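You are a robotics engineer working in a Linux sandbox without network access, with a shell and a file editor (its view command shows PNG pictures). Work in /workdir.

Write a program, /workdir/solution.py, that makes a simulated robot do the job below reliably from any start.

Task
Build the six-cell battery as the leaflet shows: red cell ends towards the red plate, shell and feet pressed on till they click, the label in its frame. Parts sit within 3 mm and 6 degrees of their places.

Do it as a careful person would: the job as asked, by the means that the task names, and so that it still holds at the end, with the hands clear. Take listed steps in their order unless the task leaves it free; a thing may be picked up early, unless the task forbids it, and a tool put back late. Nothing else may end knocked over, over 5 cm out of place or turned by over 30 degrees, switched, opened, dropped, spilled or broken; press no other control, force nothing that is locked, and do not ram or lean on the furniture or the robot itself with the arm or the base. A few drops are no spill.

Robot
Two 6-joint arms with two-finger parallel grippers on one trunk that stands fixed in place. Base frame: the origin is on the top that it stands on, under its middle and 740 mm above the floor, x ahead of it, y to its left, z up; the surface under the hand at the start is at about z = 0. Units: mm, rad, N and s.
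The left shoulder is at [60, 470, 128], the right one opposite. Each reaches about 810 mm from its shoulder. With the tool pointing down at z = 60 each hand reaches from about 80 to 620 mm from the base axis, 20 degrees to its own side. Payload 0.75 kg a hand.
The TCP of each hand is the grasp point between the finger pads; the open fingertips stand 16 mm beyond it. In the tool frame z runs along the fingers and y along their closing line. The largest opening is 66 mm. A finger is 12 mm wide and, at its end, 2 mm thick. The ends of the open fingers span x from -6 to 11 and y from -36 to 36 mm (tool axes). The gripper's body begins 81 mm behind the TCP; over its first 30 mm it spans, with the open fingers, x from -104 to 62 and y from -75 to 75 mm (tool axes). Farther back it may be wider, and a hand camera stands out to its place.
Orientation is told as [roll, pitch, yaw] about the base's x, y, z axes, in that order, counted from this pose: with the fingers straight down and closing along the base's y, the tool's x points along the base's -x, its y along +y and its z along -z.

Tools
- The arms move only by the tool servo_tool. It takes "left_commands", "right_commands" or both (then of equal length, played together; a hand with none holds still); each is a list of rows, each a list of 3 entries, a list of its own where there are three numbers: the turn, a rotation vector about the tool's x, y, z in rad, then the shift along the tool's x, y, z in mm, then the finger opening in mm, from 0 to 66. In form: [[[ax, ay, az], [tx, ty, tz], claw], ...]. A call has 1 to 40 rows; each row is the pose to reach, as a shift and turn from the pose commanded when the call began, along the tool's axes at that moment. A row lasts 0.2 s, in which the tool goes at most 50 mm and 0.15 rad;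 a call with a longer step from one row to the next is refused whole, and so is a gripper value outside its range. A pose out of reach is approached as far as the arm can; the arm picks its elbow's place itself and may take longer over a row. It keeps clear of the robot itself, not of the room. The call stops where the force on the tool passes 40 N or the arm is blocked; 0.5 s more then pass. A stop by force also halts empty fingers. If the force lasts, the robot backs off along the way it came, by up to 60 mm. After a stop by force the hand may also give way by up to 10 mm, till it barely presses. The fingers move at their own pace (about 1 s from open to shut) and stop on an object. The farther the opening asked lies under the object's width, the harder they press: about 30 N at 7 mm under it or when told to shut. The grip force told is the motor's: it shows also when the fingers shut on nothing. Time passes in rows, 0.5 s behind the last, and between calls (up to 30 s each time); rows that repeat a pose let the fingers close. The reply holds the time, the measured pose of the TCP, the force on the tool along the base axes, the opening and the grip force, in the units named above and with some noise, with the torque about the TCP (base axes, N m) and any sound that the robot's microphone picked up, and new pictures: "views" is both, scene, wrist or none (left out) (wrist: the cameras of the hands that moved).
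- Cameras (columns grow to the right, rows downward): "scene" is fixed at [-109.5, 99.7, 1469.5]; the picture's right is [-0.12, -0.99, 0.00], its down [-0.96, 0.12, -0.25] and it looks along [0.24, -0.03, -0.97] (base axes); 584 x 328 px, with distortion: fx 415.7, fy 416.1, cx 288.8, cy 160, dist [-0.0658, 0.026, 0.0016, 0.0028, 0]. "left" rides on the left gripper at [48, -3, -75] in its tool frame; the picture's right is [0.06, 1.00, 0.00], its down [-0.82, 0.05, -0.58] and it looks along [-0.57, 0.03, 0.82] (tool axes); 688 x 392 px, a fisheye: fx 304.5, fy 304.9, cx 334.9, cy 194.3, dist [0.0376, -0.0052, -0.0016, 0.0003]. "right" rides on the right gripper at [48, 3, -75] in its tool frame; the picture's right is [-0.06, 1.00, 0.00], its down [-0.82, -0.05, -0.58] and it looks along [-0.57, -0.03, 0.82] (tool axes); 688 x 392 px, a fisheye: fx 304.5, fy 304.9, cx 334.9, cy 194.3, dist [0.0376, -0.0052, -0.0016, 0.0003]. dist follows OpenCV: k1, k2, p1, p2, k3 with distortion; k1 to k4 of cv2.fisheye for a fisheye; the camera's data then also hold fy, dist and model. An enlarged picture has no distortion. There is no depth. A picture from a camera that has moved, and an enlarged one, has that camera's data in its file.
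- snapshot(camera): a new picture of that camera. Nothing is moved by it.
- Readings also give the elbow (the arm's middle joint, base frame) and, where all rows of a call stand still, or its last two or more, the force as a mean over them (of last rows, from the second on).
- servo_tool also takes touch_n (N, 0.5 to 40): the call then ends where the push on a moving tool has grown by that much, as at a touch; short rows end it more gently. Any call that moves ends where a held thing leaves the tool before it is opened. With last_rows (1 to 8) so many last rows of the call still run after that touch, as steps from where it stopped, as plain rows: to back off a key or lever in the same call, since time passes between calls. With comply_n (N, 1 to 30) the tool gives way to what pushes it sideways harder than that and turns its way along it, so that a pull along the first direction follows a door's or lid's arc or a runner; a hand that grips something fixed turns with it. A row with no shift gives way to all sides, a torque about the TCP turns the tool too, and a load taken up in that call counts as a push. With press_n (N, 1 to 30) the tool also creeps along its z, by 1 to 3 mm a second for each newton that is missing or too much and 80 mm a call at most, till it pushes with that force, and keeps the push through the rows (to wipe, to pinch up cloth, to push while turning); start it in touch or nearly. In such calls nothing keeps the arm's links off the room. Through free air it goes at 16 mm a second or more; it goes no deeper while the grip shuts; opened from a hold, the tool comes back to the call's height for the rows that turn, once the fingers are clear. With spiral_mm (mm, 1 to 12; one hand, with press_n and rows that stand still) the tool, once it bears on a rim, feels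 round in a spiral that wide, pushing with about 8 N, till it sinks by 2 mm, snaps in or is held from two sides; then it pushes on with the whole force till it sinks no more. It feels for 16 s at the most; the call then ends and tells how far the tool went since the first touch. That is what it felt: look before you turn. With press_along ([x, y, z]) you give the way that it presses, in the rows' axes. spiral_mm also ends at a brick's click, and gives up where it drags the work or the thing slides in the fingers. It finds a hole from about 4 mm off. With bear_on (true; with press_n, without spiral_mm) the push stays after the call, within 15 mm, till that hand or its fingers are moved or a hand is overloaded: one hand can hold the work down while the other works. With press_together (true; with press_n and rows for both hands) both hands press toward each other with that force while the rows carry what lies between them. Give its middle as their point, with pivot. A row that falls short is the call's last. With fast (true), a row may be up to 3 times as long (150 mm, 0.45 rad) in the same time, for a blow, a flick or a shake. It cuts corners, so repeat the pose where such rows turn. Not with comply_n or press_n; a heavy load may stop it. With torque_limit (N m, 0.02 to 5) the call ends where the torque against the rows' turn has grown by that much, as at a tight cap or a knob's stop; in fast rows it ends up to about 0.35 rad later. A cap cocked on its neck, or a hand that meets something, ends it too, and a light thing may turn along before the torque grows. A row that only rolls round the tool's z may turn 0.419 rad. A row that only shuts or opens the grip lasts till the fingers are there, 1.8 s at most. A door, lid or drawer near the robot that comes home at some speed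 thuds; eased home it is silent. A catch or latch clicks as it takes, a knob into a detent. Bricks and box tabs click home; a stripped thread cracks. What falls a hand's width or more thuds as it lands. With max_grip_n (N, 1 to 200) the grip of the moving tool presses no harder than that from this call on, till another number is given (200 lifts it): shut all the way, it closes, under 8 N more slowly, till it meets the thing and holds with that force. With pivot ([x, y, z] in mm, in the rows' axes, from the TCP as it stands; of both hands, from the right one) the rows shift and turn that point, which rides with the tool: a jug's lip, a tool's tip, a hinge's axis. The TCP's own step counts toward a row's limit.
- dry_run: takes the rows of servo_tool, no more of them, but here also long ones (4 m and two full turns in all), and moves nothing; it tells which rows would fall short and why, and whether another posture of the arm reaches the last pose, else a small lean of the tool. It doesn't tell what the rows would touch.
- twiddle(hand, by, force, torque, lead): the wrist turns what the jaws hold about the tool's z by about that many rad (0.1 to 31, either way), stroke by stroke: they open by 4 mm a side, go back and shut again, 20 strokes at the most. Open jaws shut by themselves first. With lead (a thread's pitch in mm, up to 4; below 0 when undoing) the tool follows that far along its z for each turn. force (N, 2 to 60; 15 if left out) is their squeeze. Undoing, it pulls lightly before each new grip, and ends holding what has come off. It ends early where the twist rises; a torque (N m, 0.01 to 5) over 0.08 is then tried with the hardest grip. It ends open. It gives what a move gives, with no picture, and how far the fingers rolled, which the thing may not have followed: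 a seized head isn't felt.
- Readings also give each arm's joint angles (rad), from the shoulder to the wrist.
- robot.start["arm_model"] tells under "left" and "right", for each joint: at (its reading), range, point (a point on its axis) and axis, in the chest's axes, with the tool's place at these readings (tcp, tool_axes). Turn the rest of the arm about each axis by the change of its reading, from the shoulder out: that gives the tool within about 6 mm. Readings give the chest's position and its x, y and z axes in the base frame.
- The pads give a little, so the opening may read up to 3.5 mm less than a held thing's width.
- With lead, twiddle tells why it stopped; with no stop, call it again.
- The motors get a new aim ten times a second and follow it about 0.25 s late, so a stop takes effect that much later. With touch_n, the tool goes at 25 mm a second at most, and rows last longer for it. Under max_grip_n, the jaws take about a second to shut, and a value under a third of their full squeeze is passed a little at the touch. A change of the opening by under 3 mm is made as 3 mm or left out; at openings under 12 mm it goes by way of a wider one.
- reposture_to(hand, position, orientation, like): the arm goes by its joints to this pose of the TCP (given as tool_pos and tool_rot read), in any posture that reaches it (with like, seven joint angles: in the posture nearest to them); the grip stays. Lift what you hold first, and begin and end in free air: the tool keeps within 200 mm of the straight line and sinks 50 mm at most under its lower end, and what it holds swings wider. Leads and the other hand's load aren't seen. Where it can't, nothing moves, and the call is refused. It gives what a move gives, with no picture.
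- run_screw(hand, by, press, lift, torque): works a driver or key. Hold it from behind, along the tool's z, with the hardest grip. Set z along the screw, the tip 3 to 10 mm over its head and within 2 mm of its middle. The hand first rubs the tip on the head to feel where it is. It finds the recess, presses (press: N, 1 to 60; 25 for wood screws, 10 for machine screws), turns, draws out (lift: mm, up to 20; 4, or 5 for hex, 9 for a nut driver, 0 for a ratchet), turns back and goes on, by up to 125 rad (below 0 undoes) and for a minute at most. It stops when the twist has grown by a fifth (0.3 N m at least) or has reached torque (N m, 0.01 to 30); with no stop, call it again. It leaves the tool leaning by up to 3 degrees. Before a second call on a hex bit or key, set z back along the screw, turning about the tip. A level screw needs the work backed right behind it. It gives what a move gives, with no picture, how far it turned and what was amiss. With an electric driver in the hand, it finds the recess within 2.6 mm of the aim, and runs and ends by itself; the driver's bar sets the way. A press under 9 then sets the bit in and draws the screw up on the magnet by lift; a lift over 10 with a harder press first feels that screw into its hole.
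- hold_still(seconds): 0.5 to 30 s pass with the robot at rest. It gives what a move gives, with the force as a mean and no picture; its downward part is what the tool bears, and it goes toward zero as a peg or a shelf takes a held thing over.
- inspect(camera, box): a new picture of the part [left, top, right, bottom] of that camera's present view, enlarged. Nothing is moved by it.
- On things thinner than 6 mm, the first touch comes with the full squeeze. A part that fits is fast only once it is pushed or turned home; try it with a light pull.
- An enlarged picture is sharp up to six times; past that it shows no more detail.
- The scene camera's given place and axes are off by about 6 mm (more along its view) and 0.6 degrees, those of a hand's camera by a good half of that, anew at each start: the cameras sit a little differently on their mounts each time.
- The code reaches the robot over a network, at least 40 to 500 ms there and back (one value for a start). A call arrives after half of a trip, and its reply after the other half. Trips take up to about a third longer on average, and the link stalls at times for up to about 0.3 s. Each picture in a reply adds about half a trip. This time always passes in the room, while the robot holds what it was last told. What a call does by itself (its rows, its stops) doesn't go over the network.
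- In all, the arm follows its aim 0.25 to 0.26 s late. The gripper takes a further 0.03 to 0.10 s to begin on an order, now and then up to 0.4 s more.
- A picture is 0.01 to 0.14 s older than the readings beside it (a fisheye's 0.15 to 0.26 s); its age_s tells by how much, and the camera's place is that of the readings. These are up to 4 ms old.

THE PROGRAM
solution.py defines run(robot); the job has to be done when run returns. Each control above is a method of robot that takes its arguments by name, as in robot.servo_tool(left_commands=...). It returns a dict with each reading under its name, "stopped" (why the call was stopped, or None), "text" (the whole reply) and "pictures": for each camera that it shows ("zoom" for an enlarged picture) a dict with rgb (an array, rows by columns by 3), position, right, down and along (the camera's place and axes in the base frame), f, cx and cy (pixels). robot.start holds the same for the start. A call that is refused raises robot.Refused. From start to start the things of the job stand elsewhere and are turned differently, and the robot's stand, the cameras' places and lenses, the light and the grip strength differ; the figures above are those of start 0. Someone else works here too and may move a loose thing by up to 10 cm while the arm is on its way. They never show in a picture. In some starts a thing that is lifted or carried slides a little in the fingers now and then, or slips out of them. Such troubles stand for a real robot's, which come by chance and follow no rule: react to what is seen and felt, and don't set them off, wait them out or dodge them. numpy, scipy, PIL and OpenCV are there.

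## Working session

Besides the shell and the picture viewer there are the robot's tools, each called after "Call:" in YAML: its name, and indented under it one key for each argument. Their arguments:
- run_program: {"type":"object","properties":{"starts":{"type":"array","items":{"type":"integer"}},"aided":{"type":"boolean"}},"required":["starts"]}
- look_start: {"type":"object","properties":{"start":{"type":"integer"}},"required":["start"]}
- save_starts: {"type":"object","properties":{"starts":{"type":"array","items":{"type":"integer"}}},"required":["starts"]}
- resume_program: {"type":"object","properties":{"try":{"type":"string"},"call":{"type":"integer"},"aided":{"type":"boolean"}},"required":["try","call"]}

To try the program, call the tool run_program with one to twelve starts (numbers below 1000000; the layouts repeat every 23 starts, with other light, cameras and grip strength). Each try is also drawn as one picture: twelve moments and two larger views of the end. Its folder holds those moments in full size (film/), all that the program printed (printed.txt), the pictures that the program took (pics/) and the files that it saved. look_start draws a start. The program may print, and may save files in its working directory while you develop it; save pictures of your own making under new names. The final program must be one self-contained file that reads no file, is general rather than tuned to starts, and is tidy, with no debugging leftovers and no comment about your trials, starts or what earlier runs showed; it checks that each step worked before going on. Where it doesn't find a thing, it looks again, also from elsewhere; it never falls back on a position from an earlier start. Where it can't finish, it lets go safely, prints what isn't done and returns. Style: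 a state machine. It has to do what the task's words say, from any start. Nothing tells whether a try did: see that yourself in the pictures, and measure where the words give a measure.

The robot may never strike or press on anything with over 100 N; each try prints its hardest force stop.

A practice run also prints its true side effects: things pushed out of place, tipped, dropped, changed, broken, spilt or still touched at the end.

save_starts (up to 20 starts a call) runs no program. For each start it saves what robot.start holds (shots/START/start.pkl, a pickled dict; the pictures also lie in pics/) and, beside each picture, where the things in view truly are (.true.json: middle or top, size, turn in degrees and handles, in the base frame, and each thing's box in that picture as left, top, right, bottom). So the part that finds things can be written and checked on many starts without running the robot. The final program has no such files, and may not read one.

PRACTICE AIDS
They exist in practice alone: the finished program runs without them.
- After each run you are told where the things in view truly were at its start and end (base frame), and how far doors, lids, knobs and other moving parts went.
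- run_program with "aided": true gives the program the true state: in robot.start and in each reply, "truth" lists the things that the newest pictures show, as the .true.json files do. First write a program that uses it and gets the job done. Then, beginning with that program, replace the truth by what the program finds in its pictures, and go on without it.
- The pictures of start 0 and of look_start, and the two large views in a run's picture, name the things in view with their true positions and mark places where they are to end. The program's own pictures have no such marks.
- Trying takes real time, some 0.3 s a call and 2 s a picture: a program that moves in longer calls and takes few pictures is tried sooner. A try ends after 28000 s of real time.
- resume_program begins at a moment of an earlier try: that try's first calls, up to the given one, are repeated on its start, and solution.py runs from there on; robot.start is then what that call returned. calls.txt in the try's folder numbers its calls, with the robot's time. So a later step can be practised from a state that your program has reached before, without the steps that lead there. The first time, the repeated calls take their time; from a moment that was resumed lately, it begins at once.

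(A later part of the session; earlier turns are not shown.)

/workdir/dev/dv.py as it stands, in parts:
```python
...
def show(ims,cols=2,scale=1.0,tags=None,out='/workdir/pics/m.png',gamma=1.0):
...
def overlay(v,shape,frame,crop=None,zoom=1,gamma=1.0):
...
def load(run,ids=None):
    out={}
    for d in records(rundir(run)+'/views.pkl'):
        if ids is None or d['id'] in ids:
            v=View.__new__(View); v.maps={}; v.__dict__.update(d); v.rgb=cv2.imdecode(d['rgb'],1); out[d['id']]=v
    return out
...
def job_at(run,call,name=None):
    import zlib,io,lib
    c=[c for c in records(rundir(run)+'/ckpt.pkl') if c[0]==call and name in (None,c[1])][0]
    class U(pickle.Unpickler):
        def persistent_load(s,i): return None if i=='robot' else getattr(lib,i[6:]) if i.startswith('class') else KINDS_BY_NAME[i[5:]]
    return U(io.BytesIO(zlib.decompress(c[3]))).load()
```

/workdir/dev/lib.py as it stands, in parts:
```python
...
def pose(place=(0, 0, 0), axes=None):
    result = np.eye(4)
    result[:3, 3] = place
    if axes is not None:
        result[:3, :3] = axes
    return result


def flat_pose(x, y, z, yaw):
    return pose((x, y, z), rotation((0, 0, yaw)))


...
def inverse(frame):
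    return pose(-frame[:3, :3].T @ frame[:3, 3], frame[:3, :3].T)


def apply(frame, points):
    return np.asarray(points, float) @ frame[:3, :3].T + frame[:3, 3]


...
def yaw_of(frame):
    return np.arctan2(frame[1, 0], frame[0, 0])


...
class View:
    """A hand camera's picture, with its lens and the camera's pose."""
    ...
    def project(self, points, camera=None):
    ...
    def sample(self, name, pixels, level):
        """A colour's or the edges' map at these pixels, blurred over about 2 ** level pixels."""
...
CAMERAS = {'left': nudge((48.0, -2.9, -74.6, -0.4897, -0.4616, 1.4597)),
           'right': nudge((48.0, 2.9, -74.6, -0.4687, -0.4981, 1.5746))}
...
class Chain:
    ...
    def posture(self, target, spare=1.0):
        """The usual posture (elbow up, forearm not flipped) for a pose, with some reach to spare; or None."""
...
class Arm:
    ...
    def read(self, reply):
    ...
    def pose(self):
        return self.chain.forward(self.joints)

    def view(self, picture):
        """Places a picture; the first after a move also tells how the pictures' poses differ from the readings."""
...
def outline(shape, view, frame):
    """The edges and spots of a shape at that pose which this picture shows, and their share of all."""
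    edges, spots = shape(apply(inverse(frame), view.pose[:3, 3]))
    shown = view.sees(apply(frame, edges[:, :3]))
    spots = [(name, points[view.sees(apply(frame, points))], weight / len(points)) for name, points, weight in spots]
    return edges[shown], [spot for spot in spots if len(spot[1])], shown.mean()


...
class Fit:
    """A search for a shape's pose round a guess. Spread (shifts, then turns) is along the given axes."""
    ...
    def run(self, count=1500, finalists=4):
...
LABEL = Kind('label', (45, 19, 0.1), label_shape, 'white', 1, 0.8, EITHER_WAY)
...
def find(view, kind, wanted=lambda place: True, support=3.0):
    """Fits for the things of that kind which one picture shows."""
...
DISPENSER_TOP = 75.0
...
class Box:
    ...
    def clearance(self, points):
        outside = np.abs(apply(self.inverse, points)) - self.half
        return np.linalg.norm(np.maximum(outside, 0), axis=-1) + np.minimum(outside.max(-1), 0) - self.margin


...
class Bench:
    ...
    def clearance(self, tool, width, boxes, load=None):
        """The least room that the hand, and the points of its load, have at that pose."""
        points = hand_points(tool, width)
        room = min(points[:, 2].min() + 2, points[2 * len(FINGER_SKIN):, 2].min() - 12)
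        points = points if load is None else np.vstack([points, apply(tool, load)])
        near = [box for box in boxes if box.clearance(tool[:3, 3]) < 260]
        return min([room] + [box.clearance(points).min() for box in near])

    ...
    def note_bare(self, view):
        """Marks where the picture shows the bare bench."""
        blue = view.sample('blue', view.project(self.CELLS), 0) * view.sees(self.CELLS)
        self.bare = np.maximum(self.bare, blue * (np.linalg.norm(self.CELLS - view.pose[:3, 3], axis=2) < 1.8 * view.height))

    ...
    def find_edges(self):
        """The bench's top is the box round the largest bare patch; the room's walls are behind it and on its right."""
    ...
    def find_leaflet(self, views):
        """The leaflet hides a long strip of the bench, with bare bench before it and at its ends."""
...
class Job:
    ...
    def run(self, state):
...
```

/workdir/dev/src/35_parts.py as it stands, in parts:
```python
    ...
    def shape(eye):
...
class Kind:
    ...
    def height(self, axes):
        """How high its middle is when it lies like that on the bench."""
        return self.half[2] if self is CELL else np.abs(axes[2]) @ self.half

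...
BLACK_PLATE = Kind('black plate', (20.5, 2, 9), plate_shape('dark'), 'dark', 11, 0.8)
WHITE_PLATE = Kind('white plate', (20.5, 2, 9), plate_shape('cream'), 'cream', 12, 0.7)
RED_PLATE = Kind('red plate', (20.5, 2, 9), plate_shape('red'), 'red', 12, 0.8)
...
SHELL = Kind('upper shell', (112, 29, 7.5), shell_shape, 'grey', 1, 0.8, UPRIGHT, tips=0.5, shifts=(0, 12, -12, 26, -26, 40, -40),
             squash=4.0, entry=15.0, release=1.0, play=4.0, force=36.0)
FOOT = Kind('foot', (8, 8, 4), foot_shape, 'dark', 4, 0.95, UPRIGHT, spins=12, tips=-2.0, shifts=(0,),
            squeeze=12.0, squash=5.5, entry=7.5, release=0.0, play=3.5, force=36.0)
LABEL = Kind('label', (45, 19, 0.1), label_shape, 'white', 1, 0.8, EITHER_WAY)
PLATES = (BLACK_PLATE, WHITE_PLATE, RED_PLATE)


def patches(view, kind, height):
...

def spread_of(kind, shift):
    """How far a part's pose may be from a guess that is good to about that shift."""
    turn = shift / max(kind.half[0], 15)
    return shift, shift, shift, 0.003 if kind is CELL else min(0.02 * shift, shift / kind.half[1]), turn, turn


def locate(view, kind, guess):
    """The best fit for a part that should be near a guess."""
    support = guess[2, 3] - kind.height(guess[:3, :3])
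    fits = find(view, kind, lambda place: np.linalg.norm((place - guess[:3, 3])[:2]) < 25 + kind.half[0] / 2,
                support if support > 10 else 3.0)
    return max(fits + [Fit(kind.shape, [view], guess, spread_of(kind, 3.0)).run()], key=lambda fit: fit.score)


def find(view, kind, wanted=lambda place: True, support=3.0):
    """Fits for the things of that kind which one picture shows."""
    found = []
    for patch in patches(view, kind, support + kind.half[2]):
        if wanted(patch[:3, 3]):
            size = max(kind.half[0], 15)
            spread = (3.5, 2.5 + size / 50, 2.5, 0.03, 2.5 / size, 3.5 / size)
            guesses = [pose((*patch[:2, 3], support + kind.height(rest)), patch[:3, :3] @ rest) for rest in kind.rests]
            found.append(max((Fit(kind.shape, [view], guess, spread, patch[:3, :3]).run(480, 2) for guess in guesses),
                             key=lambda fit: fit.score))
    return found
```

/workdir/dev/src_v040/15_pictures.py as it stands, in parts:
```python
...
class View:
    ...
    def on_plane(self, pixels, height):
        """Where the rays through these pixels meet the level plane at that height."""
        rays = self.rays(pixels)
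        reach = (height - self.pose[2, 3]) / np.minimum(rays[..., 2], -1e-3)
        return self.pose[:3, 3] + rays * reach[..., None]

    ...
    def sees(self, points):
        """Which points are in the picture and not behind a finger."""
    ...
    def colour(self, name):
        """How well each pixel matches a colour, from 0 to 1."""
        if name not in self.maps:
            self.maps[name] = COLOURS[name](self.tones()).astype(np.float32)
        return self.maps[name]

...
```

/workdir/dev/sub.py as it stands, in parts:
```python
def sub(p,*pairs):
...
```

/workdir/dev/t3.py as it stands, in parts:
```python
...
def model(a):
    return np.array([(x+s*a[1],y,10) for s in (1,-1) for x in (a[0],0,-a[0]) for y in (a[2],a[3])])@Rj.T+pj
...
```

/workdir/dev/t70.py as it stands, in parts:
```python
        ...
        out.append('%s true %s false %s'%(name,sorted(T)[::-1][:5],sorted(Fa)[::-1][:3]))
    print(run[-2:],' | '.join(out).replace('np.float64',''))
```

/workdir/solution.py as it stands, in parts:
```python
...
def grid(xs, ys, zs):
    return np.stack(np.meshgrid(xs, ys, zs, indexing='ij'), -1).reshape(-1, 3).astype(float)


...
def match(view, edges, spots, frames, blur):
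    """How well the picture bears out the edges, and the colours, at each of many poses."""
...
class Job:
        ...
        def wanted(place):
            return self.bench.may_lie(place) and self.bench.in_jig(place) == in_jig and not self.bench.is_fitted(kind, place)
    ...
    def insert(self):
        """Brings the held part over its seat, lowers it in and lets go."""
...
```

View /workdir/pics/m.png

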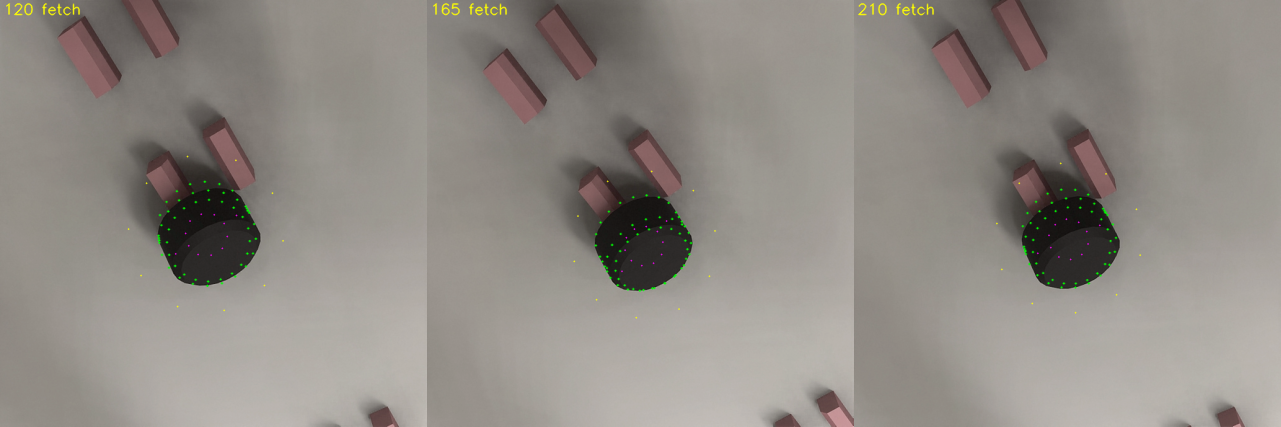

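```bash
cd /workdir; for f in runs/0[234]*/log.txt; do awk -v f=$f '/^#/{st=$0} /left the tool/ && /!!/{split(f,a,"/"); print a[2], substr(st,1,60), $3,$4,$5,$6,$7, $(NF-4),$(NF-3),$(NF-2),$(NF-1)}' $f; done; ls -d runs/0[234]*/log.txt | wc -l; grep -h "left the tool" runs/041*/printed.txt | cut -c1-60; cat > dev/t91.py <<'EOF'
# replay the survey pictures of a plain run with the calibration of a debug run on the same start
from dv import *
import json,os
def picture(path):
    d=json.load(open(path[:-4]+'.json')); d['rgb']=cv2.imread(path)[...,::-1]; return d
def placed(J,path,arm=None):
    d=picture(path); name=os.path.basename(path)
    for a in J.arms if arm is None else [arm]:
        if 'zoom' in name or a.side in name:
            v=View(d); tool=v.read@inverse(CAMERAS[a.side])
            if 'zoom' in name: return d
            a.joints=a.model.posture(tool,0.0); a.told=None; a.width=66; return a.view(d)
if __name__=='__main__':
    J=job_at('042_start102',int(sys.argv[1]),'survey')
    P=sorted(glob.glob('/workdir/runs/041_start102/pics/*.png'))
    print([os.path.basename(p)[:-4] for p in P[:50]])
    V=[placed(J,p) for p in P if int(sys.argv[2])<=int(os.path.basename(p)[:3])<=int(sys.argv[3])]
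    for v in V: J.bench.note_bare(v)
    J.bench.jig=J.calibration.jig; J.bench.find_edges(); J.bench.find_leaflet(V)
    for k,v in enumerate(V):
        for f in find(v,LABEL,lambda place:J.bench.top.clearance(place)<0,DISPENSER_TOP): print(k,round(f.score,2),round(f.lines,2),round(f.colours,2),f.pose[:3,3],np.degrees(yaw_of(f.pose)).round(1))
    print({n:b.place for n,b in J.bench.fixtures.items()},[w.place for w in J.bench.walls])
EOF
grep "^#.*survey\|^#.*refine" runs/042_start102/log.txt; ls runs/041_start102/pics/*.png | head -45 | xargs -n1 basename | tr '\n' ' '
```

```text
023_start0 #595 t1127 cpu56 fetch cell [-70. -15.] in row 2 (right hand): fetch rise move follow
023_start11 #401 t762 cpu42 insert cell [0. 7.] in row 24 (left hand): <- insert travel follow
023_start11 #605 t1155 cpu56 fetch upper shell [0. 0.5] in row 8 (left hand): fetch rise move follow
024_start10 #476 t933 cpu66 fetch cell [0. -15.] in row 7 (left hand): fetch rise move follow
024_start10 #580 t1138 cpu77 fetch cell [-70. -15.] in row 6 (left hand): fetch rise move follow
034_start36 #640 t1256 cpu68 insert upper shell [0. 0.5] in row 40 (right hand): <- insert travel follow
036_start38 #501 t1070 cpu66 fetch cell [0. -15.] in row 7 (left hand): fetch rise move follow
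037_start44 #537 t1035 cpu70 press cell [0. 7.] in row 3 (left hand): press rise move follow
037_start44 #595 t1177 cpu84 press cell [0. -15.] in row 3 (left hand): press rise move follow
037_start62 #570 t1151 cpu71 insert cell [-70. -15.] in row 5 (left hand): <- insert travel follow
038_start40 #456 t896 cpu59 fetch cell [70. 7.] in row 8 (right hand): fetch rise move follow
040_start83 #478 t1023 cpu71 fetch cell [70. -15.] in row 8 (right hand): fetch rise move follow
040_start90 #490 t915 cpu78 fetch cell [70. -15.] in row 6 (right hand): fetch rise move follow
040_start90 #736 t1459 cpu111 insert upper shell [0. 0.5] in row 23 (right hand): <- insert travel follow
59
Trouble: stopped in row 13 (right hand): the held thing left
Trouble: stopped in row 6 (right hand): the held thing left 
#52 t94 cpu4 survey 
#73 t130 cpu21 refine 
000_left.png 000_right.png 000_scene.png 006_right.png 008_right.png 011_right.png 013_right.png 016_right.png 018_right.png 021_right.png 023_right.png 028_zoom.png 032_zoom.png 036_left.png 038_left.png 041_left.png 043_left.png 046_left.png 048_left.png 051_left.png 054_left.png 056_left.png 061_zoom.png 065_zoom.png 068_left.png 070_left.png 073_left.png 075_left.png 078_left.png 082_right.png 085_right.png 087_right.png 090_right.png 092_right.png 095_right.png 097_right.png 101_right.png 105_left.png 107_left.png 111_left.png 115_zoom.png 118_zoom.png 127_zoom.png 139_zoom.png 142_zoom.png 
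```

```bash
cd /workdir/dev; python t91.py 52 68 92 | tail -n +2 | sed 's/np.float64//g'
```

```text
2 0.55 0.33 0.44 [391.72   5.04  75.45] -177.1
2 1.05 0.78 0.54 [362.55   3.58  75.77] -177.0
2 0.12 0.18 -0.09 [ 425.45 -123.38   76.18] 92.8
2 0.52 0.38 0.34 [ 428.06 -163.41   74.69] -87.9
3 0.08 0.14 -0.06 [465.23 485.99  73.3 ] 79.8
3 0.29 0.28 0.1 [458.5  446.83  72.28] 79.1
4 0.12 0.16 0.02 [464.75 486.43  76.09] -91.7
4 0.37 0.32 0.16 [451.4  460.08  72.85] 76.7
5 0.56 0.56 0.14 [ -63.28 -546.8    71.37] -83.9
5 0.49 0.28 0.44 [196.65 277.49  74.04] 89.2
5 0.62 0.48 0.3 [196.22 237.7   74.75] 90.6
5 0.57 0.47 0.31 [196.99 185.51  73.76] -89.9
5 0.35 0.37 0.06 [194.71 147.45  74.2 ] -94.6
6 0.46 0.39 0.23 [213.4  184.58  73.02] 90.5
6 0.69 0.48 0.49 [214.13 148.01  74.9 ] 90.7
7 0.95 0.7 0.63 [363.57   3.6   74.01] 3.9
7 0.57 0.28 0.6 [459.41 263.05  72.25] 79.6
8 -0.03 0.01 -0.07 [ 382.68 -238.18   74.75] -85.0
8 0.62 0.24 0.79 [ 387.86 -273.39   74.43] -86.5
8 0.76 0.53 0.48 [ 409.01 -249.53   75.65] -179.5
8 0.12 0.13 0.03 [ 443.33 -249.57   75.78] 179.9
{'trunk': array([0., 0., 0.]), 'flange': array([0., 0., 0.]), 'left plate': array([ 59.9, 470. ,   0. ]), 'left base': array([ 59.9, 470. ,   0. ]), 'right plate': array([  59.9, -470. ,    0. ]), 'right base': array([  59.9, -470. ,    0. ]), 'leaflet': array([559.88, 305.09, 128.49]), 'stand': array([582.82, 305.35,  -3.29])} [array([810.,   0.,   0.]), array([   0., -795.,    0.])]
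```

```bash
cd /workdir/dev; cat > t92.py <<'EOF'
from t91 import *
J=job_at('042_start102',52,'survey'); ims=[]
for n in ('073_left','087_right'):
    v=placed(J,'/workdir/runs/041_start102/pics/%s.png'%n)
    for yaw in (3,-177):
        f=Fit(LABEL.shape,[v],flat_pose(363,3.6,75,np.radians(yaw)),(2,2,2,.01,.01,.03)).run()
        e,sp,_=outline(LABEL.shape,v,f.pose)
        print(n,yaw,f.score,f.lines,[(nm,len(p),round(float(w*v.sample(nm,v.project(apply(f.pose,p)),0).sum()),2)) for nm,p,w in sp])
        ims.append(overlay(v,LABEL.shape,f.pose))
show(ims,2,0.95)
EOF
python t92.py
```

```text
073_left 3 1.0368550173447761 0.7672921960028266 [('white', 6, 0.54), ('white', 18, -0.0), ('blue', 18, -0.0)]
073_left -177 1.0370127880858888 0.76729219620476 [('white', 6, 0.54), ('white', 4, -0.0), ('blue', 4, -0.0)]
087_right 3 1.0449701532857831 0.7293875537899976 [('white', 7, 0.63), ('white', 18, -0.0), ('blue', 18, -0.0)]
087_right -177 0.9720548183053713 0.7293291117835738 [('white', 7, 0.63), ('white', 8, -0.14), ('blue', 8, -0.0)]
```

View /workdir/pics/m.png

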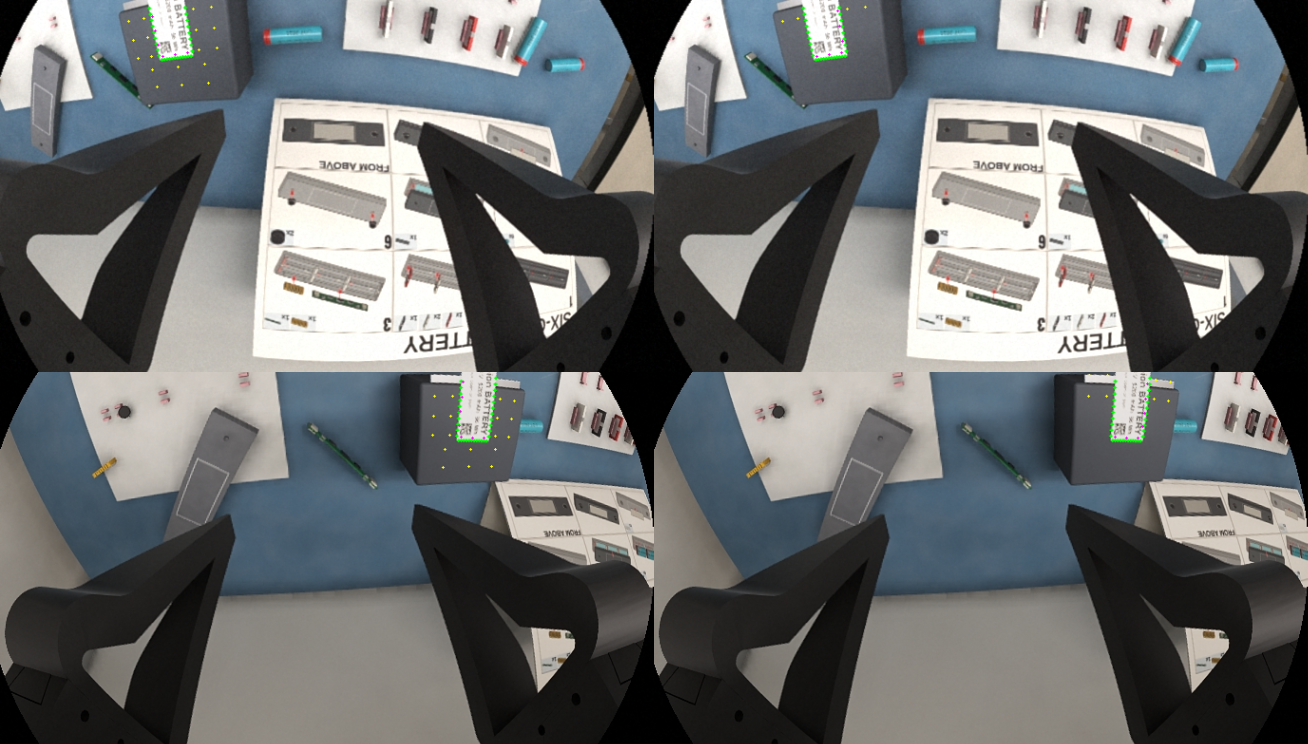

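```bash
cd /workdir; cp -r dev/src dev/src_v041; cat > /tmp/e3.py <<'EOF'
import sys; sys.path.insert(0,'/workdir/dev')
from sub import sub
sub('35_parts.py',
('''PLATES = (BLACK_PLATE, WHITE_PLATE, RED_PLATE)
''','''PLATES = (BLACK_PLATE, WHITE_PLATE, RED_PLATE)
MAY_LEAN = (CELL, SHELL, FOOT)
'''),
(('def spread_of(','def find('),'''def spread_of(kind, shift):
    """How far a part's pose may be from a guess that is good to about that shift."""
    turn = shift / max(kind.half[0], 15)
    roll = {CELL: 0.003, FOOT: turn}.get(kind, min(0.02 * shift, shift / kind.half[1]))
    return shift, shift, shift, roll, turn, turn


def locate(view, kind, guess):
    """The best fit for a part that should be near a guess."""
    def near(place):
        return np.linalg.norm((place - guess[:3, 3])[..., :2], axis=-1) < 25 + kind.half[0] / 2
    support = guess[2, 3] - kind.height(guess[:3, :3])
    fits = find(view, kind, near, support if support > 10 else 3.0)
    best = max(fits + [Fit(kind.shape, [view], guess, spread_of(kind, 3.0)).run()], key=lambda fit: fit.score)
    if kind in MAY_LEAN and best.score < kind.sure + 0.1:
        fits = [fit for fit in find_leaning(view, kind, near) if fit.score > best.score + 0.08]
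        best = max(fits, key=lambda fit: fit.score, default=best)
    return best


def find_leaning(view, kind, wanted, count=30000):
    """Fits for a thing of that kind with one end propped up, tried at random wherever the picture has its colour."""
    random = np.random.default_rng(0)
    pixels = np.argwhere(view.colour(kind.colour) > 0.6)[:, ::-1]
    places = view.on_plane(pixels, 10 + kind.half[0] / 4)
    pixels = pixels[view.sees(places) & wanted(places)]
    if not len(pixels):
        return []
    tilts, yaws, supports = random.uniform((0, -np.pi, 0), (0.6, np.pi, 12), (count, 3)).T
    frames = np.tile(np.eye(4), (count, 1, 1))
    frames[:, :3, :3] = Rotation.from_euler('yz', np.c_[tilts, yaws]).as_matrix()
    frames[:, :3, 3] = view.on_plane(random.choice(pixels, count), supports + np.abs(frames[:, 2, :3]) @ kind.half)
    edges, spots = kind.shape(apply(inverse(flat_pose(*view.pose[:2, 3], 0, 0)), view.pose[:3, 3]))
    spots = [(name, points, weight / len(points)) for name, points, weight in spots]
    lines, colours = match(view, edges, spots, frames, kind.half[1] / 5)
    ends, guesses = grid((-kind.half[0], kind.half[0]), (0,), (0,)), []
    for frame in frames[np.argsort(-lines - 0.5 * colours)[:200]]:
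        if len(guesses) < 6 and all(np.abs(apply(frame, ends) - apply(other, ends)).max() > kind.half[0] / 5 for other in guesses):
            guesses.append(frame)
    return [Fit(kind.shape, [view], guess, spread_of(kind, 2.5 + kind.half[0] / 20)).run(960) for guess in guesses]


'''))
EOF
python /tmp/e3.py; dev/build.sh; cp dev/solution_v041.py solution.py; cd dev; cat > t93.py <<'EOF'
from t91 import *
import time
def zoom_view(J,path,side):
    a=J.arms[side=='right']; d=picture(path)
    return a,d
P=sorted(glob.glob('/workdir/runs/041_start106/pics/*.png'),key=lambda p:int(os.path.basename(p).split('_')[0]))
print(len(P),[os.path.basename(p)[:-4] for p in P[112:150]]); print(json.load(open(P[130][:-4]+'.json')))
EOF
python t93.py; grep -n "class\|def __init__" src/15_pictures.py | head -3
```

```text
2302 solution.py
456 ['709_zoom', '719_zoom', '732_zoom', '735_zoom', '747_zoom', '750_zoom', '763_zoom', '766_zoom', '770_zoom', '773_zoom', '776_zoom', '779_zoom', '783_zoom', '786_zoom', '789_zoom', '792_zoom', '795_zoom', '798_zoom', '801_zoom', '804_zoom', '808_zoom', '811_zoom', '814_zoom', '817_zoom', '821_zoom', '824_zoom', '827_zoom', '830_zoom', '833_zoom', '836_zoom', '839_zoom', '842_zoom', '846_zoom', '849_zoom', '852_zoom', '855_zoom', '859_zoom', '862_zoom']
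{'position': [123.8, 97.6, 292.6], 'right': [-0.065, 0.9978, 0.0128], 'down': [0.7727, 0.0423, 0.6334], 'along': [0.6314, 0.0511, -0.7738], 'f': 657.3, 'cx': 348.1, 'cy': 523.7, 'age_s': 0.213}
50:class View:
53:    def __init__(self, picture):
```

```bash
cd /workdir; wc -l dev/src/*; cat dev/build.sh; diff -r dev/src dev/src_v041
```

```text
   100 dev/src/10_geometry.py
   166 dev/src/15_pictures.py
   290 dev/src/20_arm.py
   164 dev/src/25_fit.py
   144 dev/src/30_jig.py
   224 dev/src/35_parts.py
   201 dev/src/40_bench.py
   121 dev/src/45_plans.py
   272 dev/src/50_skills.py
   151 dev/src/55_label.py
   449 dev/src/60_job.py
  2282 total
#!/bin/bash
# build.sh            -> final program
# build.sh d [files] [RUNDIR:CALL[:state]] [-e 'python']  -> with debug harness
cd /workdir
python3 - "$@" <<'PY'
import sys,glob,pickle,base64
parts=[open(f).read().strip('\n') for f in sorted(glob.glob('dev/src/*.py'))]
lib='\n\n\n'.join(parts)+'\n'
open('dev/lib.py','w').write(lib)
args=sys.argv[1:]
if args:
    lib+='\n\n'+open('dev/exp/debug.py').read()
    args=args[1:]
    while args:
        f=args.pop(0)
        if f=='-e': lib+='\n'+args.pop(0)+'\n'
        elif ':' in f:
            run,call,*name=f.split(':'); g=open(glob.glob(f'runs/{run}*/ckpt.pkl')[0],'rb'); C=[]
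            while True:
                try: C.append(pickle.load(g))
                except EOFError: break
            c=[c for c in C if c[0]==int(call) and (not name or c[1]==name[0])][0]; print('resume at',c[:3])
            lib+='\nRESUME = %r\n'%base64.b64encode(pickle.dumps(c)).decode()
        else: lib+='\n\n'+open(f).read()
open('solution.py','w').write(lib)
PY
python3 -m py_compile solution.py && wc -l solution.py
diff -r dev/src/35_parts.py dev/src_v041/35_parts.py
141d140
< MAY_LEAN = (CELL, SHELL, FOOT)
175,176c174
<     roll = {CELL: 0.003, FOOT: turn}.get(kind, min(0.02 * shift, shift / kind.half[1]))
<     return shift, shift, shift, roll, turn, turn
---
>     return shift, shift, shift, 0.003 if kind is CELL else min(0.02 * shift, shift / kind.half[1]), turn, turn
181,182d178
<     def near(place):
<         return np.linalg.norm((place - guess[:3, 3])[..., :2], axis=-1) < 25 + kind.half[0] / 2
184,211c180,182
<     fits = find(view, kind, near, support if support > 10 else 3.0)
<     best = max(fits + [Fit(kind.shape, [view], guess, spread_of(kind, 3.0)).run()], key=lambda fit: fit.score)
<     if kind in MAY_LEAN and best.score < kind.sure + 0.1:
<         fits = [fit for fit in find_leaning(view, kind, near) if fit.score > best.score + 0.08]
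<         best = max(fits, key=lambda fit: fit.score, default=best)
<     return best
< 
< 
< def find_leaning(view, kind, wanted, count=30000):
<     """Fits for a thing of that kind with one end propped up, tried at random wherever the picture has its colour."""
<     random = np.random.default_rng(0)
<     pixels = np.argwhere(view.colour(kind.colour) > 0.6)[:, ::-1]
<     places = view.on_plane(pixels, 10 + kind.half[0] / 4)
<     pixels = pixels[view.sees(places) & wanted(places)]
<     if not len(pixels):
<         return []
<     tilts, yaws, supports = random.uniform((0, -np.pi, 0), (0.6, np.pi, 12), (count, 3)).T
<     frames = np.tile(np.eye(4), (count, 1, 1))
<     frames[:, :3, :3] = Rotation.from_euler('yz', np.c_[tilts, yaws]).as_matrix()
<     frames[:, :3, 3] = view.on_plane(random.choice(pixels, count), supports + np.abs(frames[:, 2, :3]) @ kind.half)
<     edges, spots = kind.shape(apply(inverse(flat_pose(*view.pose[:2, 3], 0, 0)), view.pose[:3, 3]))
<     spots = [(name, points, weight / len(points)) for name, points, weight in spots]
<     lines, colours = match(view, edges, spots, frames, kind.half[1] / 5)
<     ends, guesses = grid((-kind.half[0], kind.half[0]), (0,), (0,)), []
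<     for frame in frames[np.argsort(-lines - 0.5 * colours)[:200]]:
<         if len(guesses) < 6 and all(np.abs(apply(frame, ends) - apply(other, ends)).max() > kind.half[0] / 5 for other in guesses):
<             guesses.append(frame)
<     return [Fit(kind.shape, [view], guess, spread_of(kind, 2.5 + kind.half[0] / 20)).run(960) for guess in guesses]
---
>     fits = find(view, kind, lambda place: np.linalg.norm((place - guess[:3, 3])[:2]) < 25 + kind.half[0] / 2,
>                 support if support > 10 else 3.0)
>     return max(fits + [Fit(kind.shape, [view], guess, spread_of(kind, 3.0)).run()], key=lambda fit: fit.score)
```

```bash
cd /workdir; cat dev/src/35_parts.py
```

```text
# --------------------------------------------------------------------------- the parts
# Each part's frame lies in its middle, with x along it and z up as it sits in the battery.

def block_shape(half, details):
    """A box; details(y) gives the edges and spots of the face at y, and details(None) those of the top."""
    half = np.array(half, float)
    faces = {key: details(key) for key in (half[1], -half[1], None)}

    def shape(eye):
        sight = unit(eye * (0, 1, 1) + 1e-6)
        shown = [faces[np.sign(eye[1]) * half[1]]] if abs(sight[1]) > 0.2 else []
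        shown += [faces[None]] if sight[2] > 0.2 or not shown else []
        spots = [(name, points, weight / len(shown)) for _, marks in shown for name, points, weight in marks]
        aside = np.array([0, sight[2], -sight[1]]) * (np.abs(sight[:0:-1]) @ half[1:] + 3)
        beside = [way * aside + (share * half[0], 0, 0) for way in (1, -1) for share in (-0.9, 0, 0.9)]
        spots.append((spots[0][0], np.vstack([grid((-half[0] - 6, half[0] + 6), (0,), (0,)), beside]), -0.7))
        return np.vstack([box_edges(eye, half)] + [edges for edges, _ in shown]), spots
    return shape


def plate_shape(colour):
    along = (-18, -14, -10, -6, 6, 10, 14, 18)

    def details(y):
        if y is None:
            return np.vstack([segment((x, -2, 9), (x, 2, 9)) for x in (-3, 3)]), [(colour, grid(along, (0,), (9,)), 1.0)]
        edges = [panel(-16.3, 16.3, y, -5, 5)] + [segment((x, y, 5), (x, y, 9)) for x in (-3, 3)]
        return np.vstack(edges), [(colour, np.vstack([grid(along, (y,), (7,)), grid((-18.4, 18.4), (y,), (-4, 2))]), 1.0)]
    return block_shape((20.5, 2, 9), details)


def connector_details(y):
    bounds, between = grid((-13.5, 0, 13.5), (-0.6, 0.6), (0,)).sum(1), (-17, -11.2, -6.7, -2.2, 2.2, 6.7, 11.2, 17)
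    if y is None:
        return np.vstack([segment((x, -3, 9), (x, 3, 9)) for x in bounds]), [('yellow', grid(between, (0,), (9,)), 1.0)]
    return np.vstack([segment((x, y, -1), (x, y, 9)) for x in bounds]), [('yellow', grid(between, (y,), (-5, 5)), 1.0)]


def board_details(y):
    chips = [(-7, 7, -5.5, 3.5)] + [(way * left, way * right, low, high) for way in (1, -1) for left, right, low, high in
                                    ((47, 57, -7, 7), (34, 40, 2, 8), (17, 27, -6.5, 0.5))]
    if y is None:
        edges = [segment((x, side * 0.8, high), (x, side * 2.9, high))
                 for side in (1, -1) for *ends, _, high in chips for x in ends]
        return np.vstack(edges), [('green', grid(np.linspace(-58, 58, 12), (0,), (9,)), 1.0)]
    edges = [panel(left, right, np.sign(y) * 2.9, low, high) for left, right, low, high in chips]
    bare = np.vstack([grid((-31, -23, -12, 0, 12, 23, 31), (y,), (7.5,)), grid((-44, -31, -12, 12, 31, 44), (y,), (0,))])
    return np.vstack(edges), [('green', bare, 1.0)]


def cell_shape(eye):
    edges = [flanks(eye, -31, 26, 9), ring(eye, 25, 9), ring(eye, -32.3, 8.8, -1), ring(eye, 32, 8.8, 1)]
    sight = unit(eye * (0, 1, 1) + 1e-6)
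    aside = np.cross((1, 0, 0), sight)

    def band(xs, across):
        return np.array([(x, 0, 0) + a * aside + np.sqrt(max(81 - a * a, 0)) * sight for x in xs for a in across])
    outside = np.vstack([band((-24, -8, 8), (-13, 13)), [(-42, 0, 0)]])
    return np.vstack(edges), [('teal', band(np.linspace(-21, 14, 6), (-6.5, 0, 6.5)), 0.35),
                              ('teal', band((-29.5, 22.5), (-5, 0, 5)), 0.25),
                              ('red', band((27, 30), (-5, 0, 5)), 0.4), ('teal', outside, -0.5)]


def foot_shape(eye):
    swap = [2, 0, 1]
    back = [1, 2, 0, 4, 5, 3]
    rings = [ring(eye[swap], *circle) for circle in ((4, 6.8, 1), (2.7, 8, 1), (-4, 8, -1))]
    edges = np.vstack(rings + [flanks(eye[swap], -4, 2.7, 8)])[:, back]
    sight = unit(eye)
    aside = unit(np.cross(sight, (0.1, 0.2, 1)))
    circle = np.array([np.cos(a) * aside + np.sin(a) * np.cross(sight, aside) for a in np.arange(10) * np.pi / 5])
    return edges, [('dark', np.vstack([3.5 * circle, 6 * aside, -6 * aside]), 1.0), ('darker', 13 * circle, -1.0)]


def frame_shape(eye):
    """The label's frame on the upper shell."""
    return np.vstack([rectangle(48.2, 21.1, 0), rectangle(49.35, 22.25, 0)]), [('paler', rectangle(48.8, 21.7, 0)[:, :3], 1.0)]


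def shell_shape(eye):
    lines = frame_shape(eye)[0] + (0, 0, 7.5, 0, 0, 0)
    inside = grid(np.linspace(-105, 105, 9), (-25.5, -10, 10, 25.5), (7.5,))
    outside = np.vstack([grid(np.linspace(-100, 100, 6), (-42, 42), (0,)), grid((-125, 125), (-15, 15), (0,))])
    return np.vstack([box_edges(eye, (111.9, 28.9, 7.4)), lines]), [('grey', inside, 1.0), ('grey', outside, -0.4)]


def label_shape(eye):
    margin = np.vstack([grid((-42, 42), (-14, 0, 14), (0,)), grid(np.linspace(-30, 30, 5), (-17,), (0,))])
    dispenser = np.vstack([grid((0, 20, 40), (-45, -27, 27, 45), (0,)), grid((55, 75), (-30, 0, 30), (0,))])
    return rectangle(45, 19, 0), [('white', margin, 1.0), ('white', dispenser, -0.7), ('blue', dispenser, -0.7)]


def leaflet_shape(eye):
    return polygon(apply(LEAFLET_SHEET, [(0, -210, -148), (0, 210, -148), (0, 210, 148), (0, -210, 148)])), []


UPRIGHT = ((0, 0, 0),)
EITHER_WAY = UPRIGHT + ((0, 0, 2),)
UP_OR_FLAT = UPRIGHT + ((1, 0, 0), (-1, 0, 0))
LEAFLET_SHEET = pose(axes=rotation((0, 0.46, 0))) @ pose((0, 0, 148))


class Kind:
    """A sort of part."""

    def __init__(self, name, half, shape, colour, gaps, sure, rests=UP_OR_FLAT, spins=2, tips=2.5, shifts=(0, 8, -8),
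                 squeeze=FULL_SQUEEZE, squash=2.5, entry=14.0, release=1.5, play=2.0, force=24.0):
        self.name, self.half, self.shape = name, np.array(half, float), shape
        self.colour, self.gaps = colour, gaps  # the colour that gives it away, and the width of gaps in that colour
        self.sure = sure  # the least score of a close picture that does show it
        self.rests = [rotation(np.pi / 2 * np.array(rest)) for rest in rests]  # the ways it may lie
        self.spins = [flat_pose(0, 0, 0, 2 * np.pi * k / spins) for k in range(spins)]  # turns that leave it the same
        self.tips, self.shifts = tips, shifts  # the fingertips take it at this height, at one of these places along it
        self.squeeze, self.squash = squeeze, squash  # held well with that force, it reads at most this much too thin
        self.entry, self.release = entry, release  # it is lined up, and let go, this far over its seat
        self.play = play  # held up by less than this, it has entered its seat
        self.force = force  # the most that it is pressed with

    def height(self, axes):
        """How high its middle is when it lies like that on the bench."""
        return self.half[2] if self is CELL else np.abs(axes[2]) @ self.half

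    def corners(self, frame):
        return apply(frame, grid((-1, 1), (-1, 1), (-1, 1)) * self.half)


BLACK_PLATE = Kind('black plate', (20.5, 2, 9), plate_shape('dark'), 'dark', 11, 0.8)
WHITE_PLATE = Kind('white plate', (20.5, 2, 9), plate_shape('cream'), 'cream', 12, 0.7)
RED_PLATE = Kind('red plate', (20.5, 2, 9), plate_shape('red'), 'red', 12, 0.8)
BOARD = Kind('board', (60, 3, 9), block_shape((60, 0.8, 9), board_details), 'green', 15, 0.65,
             shifts=(0, 14, -14, 25, -25), squash=5.0)
CONNECTOR = Kind('connector', (20, 3, 9), block_shape((20, 3, 9), connector_details), 'yellow', 4, 0.8, play=5.0, force=32.0)
CELL = Kind('cell', (32.5, 9, 9), cell_shape, 'teal', 4, 0.86, EITHER_WAY, spins=1, tips=-3.0, shifts=(0, 7, -7, 14, -14),
            squash=2.0, entry=24.0, release=9.3, play=3.0)
SHELL = Kind('upper shell', (112, 29, 7.5), shell_shape, 'grey', 1, 0.8, UPRIGHT, tips=0.5, shifts=(0, 12, -12, 26, -26, 40, -40),
             squash=4.0, entry=15.0, release=1.0, play=4.0, force=36.0)
FOOT = Kind('foot', (8, 8, 4), foot_shape, 'dark', 4, 0.95, UPRIGHT, spins=12, tips=-2.0, shifts=(0,),
            squeeze=12.0, squash=5.5, entry=7.5, release=0.0, play=3.5, force=36.0)
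LABEL = Kind('label', (45, 19, 0.1), label_shape, 'white', 1, 0.8, EITHER_WAY)
PLATES = (BLACK_PLATE, WHITE_PLATE, RED_PLATE)
MAY_LEAN = (CELL, SHELL, FOOT)


def patches(view, kind, height):
    """Poses on a level plane where patches of a kind's colour suggest it; a patch that is too short may be either end."""
    mask = (view.colour(kind.colour) > 0.45).astype(np.uint8)
    scale = view.focal[0] / (view.height + 30 - height)
    if kind in (SHELL, LABEL):
        mask = cv2.morphologyEx(mask, cv2.MORPH_CLOSE, disc(5 * scale))
        mask = cv2.morphologyEx(mask, cv2.MORPH_OPEN, disc(kind.half[1] * scale))
    count, labels = cv2.connectedComponents(cv2.dilate(mask, disc(kind.gaps * scale)))
    stride = 1 + len(rows) // 40000
    rows, columns = rows[::stride], columns[::stride]
    points = view.on_plane(np.c_[columns, rows], height)
    shown = view.sees(points) & (np.abs(points[:, :2] - (300, 0)) < (420, 760)).all(1)
    points, numbers = points[shown, :2].astype(np.float32), labels[rows, columns][shown]
    for number in np.flatnonzero(np.bincount(numbers, minlength=count) >= 8):
        middle, sides, angle = cv2.minAreaRect(points[numbers == number])
        lacking = 2 * kind.half[0] - max(sides)
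        if -32 < lacking < kind.half[0] and min(sides) < 2 * kind.half[1:].max() + 32:
            patch = flat_pose(*middle, height, np.radians(angle) + (sides[1] > sides[0]) * np.pi / 2)
            for shift in (lacking / 2, -lacking / 2) if abs(lacking) > 22 else (0,):
                yield patch @ pose((shift, 0, 0))


def disc(size):
    size = 2 * int(size / 2) + 1
    return cv2.getStructuringElement(cv2.MORPH_ELLIPSE, (size, size))


def spread_of(kind, shift):
    """How far a part's pose may be from a guess that is good to about that shift."""
    turn = shift / max(kind.half[0], 15)
    roll = {CELL: 0.003, FOOT: turn}.get(kind, min(0.02 * shift, shift / kind.half[1]))
    return shift, shift, shift, roll, turn, turn


def locate(view, kind, guess):
    """The best fit for a part that should be near a guess."""
    def near(place):
        return np.linalg.norm((place - guess[:3, 3])[..., :2], axis=-1) < 25 + kind.half[0] / 2
    support = guess[2, 3] - kind.height(guess[:3, :3])
    fits = find(view, kind, near, support if support > 10 else 3.0)
    best = max(fits + [Fit(kind.shape, [view], guess, spread_of(kind, 3.0)).run()], key=lambda fit: fit.score)
    if kind in MAY_LEAN and best.score < kind.sure + 0.1:
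        fits = [fit for fit in find_leaning(view, kind, near) if fit.score > best.score + 0.08]
        best = max(fits, key=lambda fit: fit.score, default=best)
    return best


def find_leaning(view, kind, wanted, count=30000):
    """Fits for a thing of that kind with one end propped up, tried at random wherever the picture has its colour."""
    random = np.random.default_rng(0)
    pixels = np.argwhere(view.colour(kind.colour) > 0.6)[:, ::-1]
    places = view.on_plane(pixels, 10 + kind.half[0] / 4)
    pixels = pixels[view.sees(places) & wanted(places)]
    if not len(pixels):
        return []
    tilts, yaws, supports = random.uniform((0, -np.pi, 0), (0.6, np.pi, 12), (count, 3)).T
    frames = np.tile(np.eye(4), (count, 1, 1))
    frames[:, :3, :3] = Rotation.from_euler('yz', np.c_[tilts, yaws]).as_matrix()
    frames[:, :3, 3] = view.on_plane(random.choice(pixels, count), supports + np.abs(frames[:, 2, :3]) @ kind.half)
    edges, spots = kind.shape(apply(inverse(flat_pose(*view.pose[:2, 3], 0, 0)), view.pose[:3, 3]))
    spots = [(name, points, weight / len(points)) for name, points, weight in spots]
    lines, colours = match(view, edges, spots, frames, kind.half[1] / 5)
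    ends, guesses = grid((-kind.half[0], kind.half[0]), (0,), (0,)), []
    for frame in frames[np.argsort(-lines - 0.5 * colours)[:200]]:
        if len(guesses) < 6 and all(np.abs(apply(frame, ends) - apply(other, ends)).max() > kind.half[0] / 5 for other in guesses):
            guesses.append(frame)
    return [Fit(kind.shape, [view], guess, spread_of(kind, 2.5 + kind.half[0] / 20)).run(960) for guess in guesses]


def find(view, kind, wanted=lambda place: True, support=3.0):
    """Fits for the things of that kind which one picture shows."""
    found = []
    for patch in patches(view, kind, support + kind.half[2]):
        if wanted(patch[:3, 3]):
            size = max(kind.half[0], 15)
            spread = (3.5, 2.5 + size / 50, 2.5, 0.03, 2.5 / size, 3.5 / size)
            guesses = [pose((*patch[:2, 3], support + kind.height(rest)), patch[:3, :3] @ rest) for rest in kind.rests]
            found.append(max((Fit(kind.shape, [view], guess, spread, patch[:3, :3]).run(480, 2) for guess in guesses),
                             key=lambda fit: fit.score))
    return found
```

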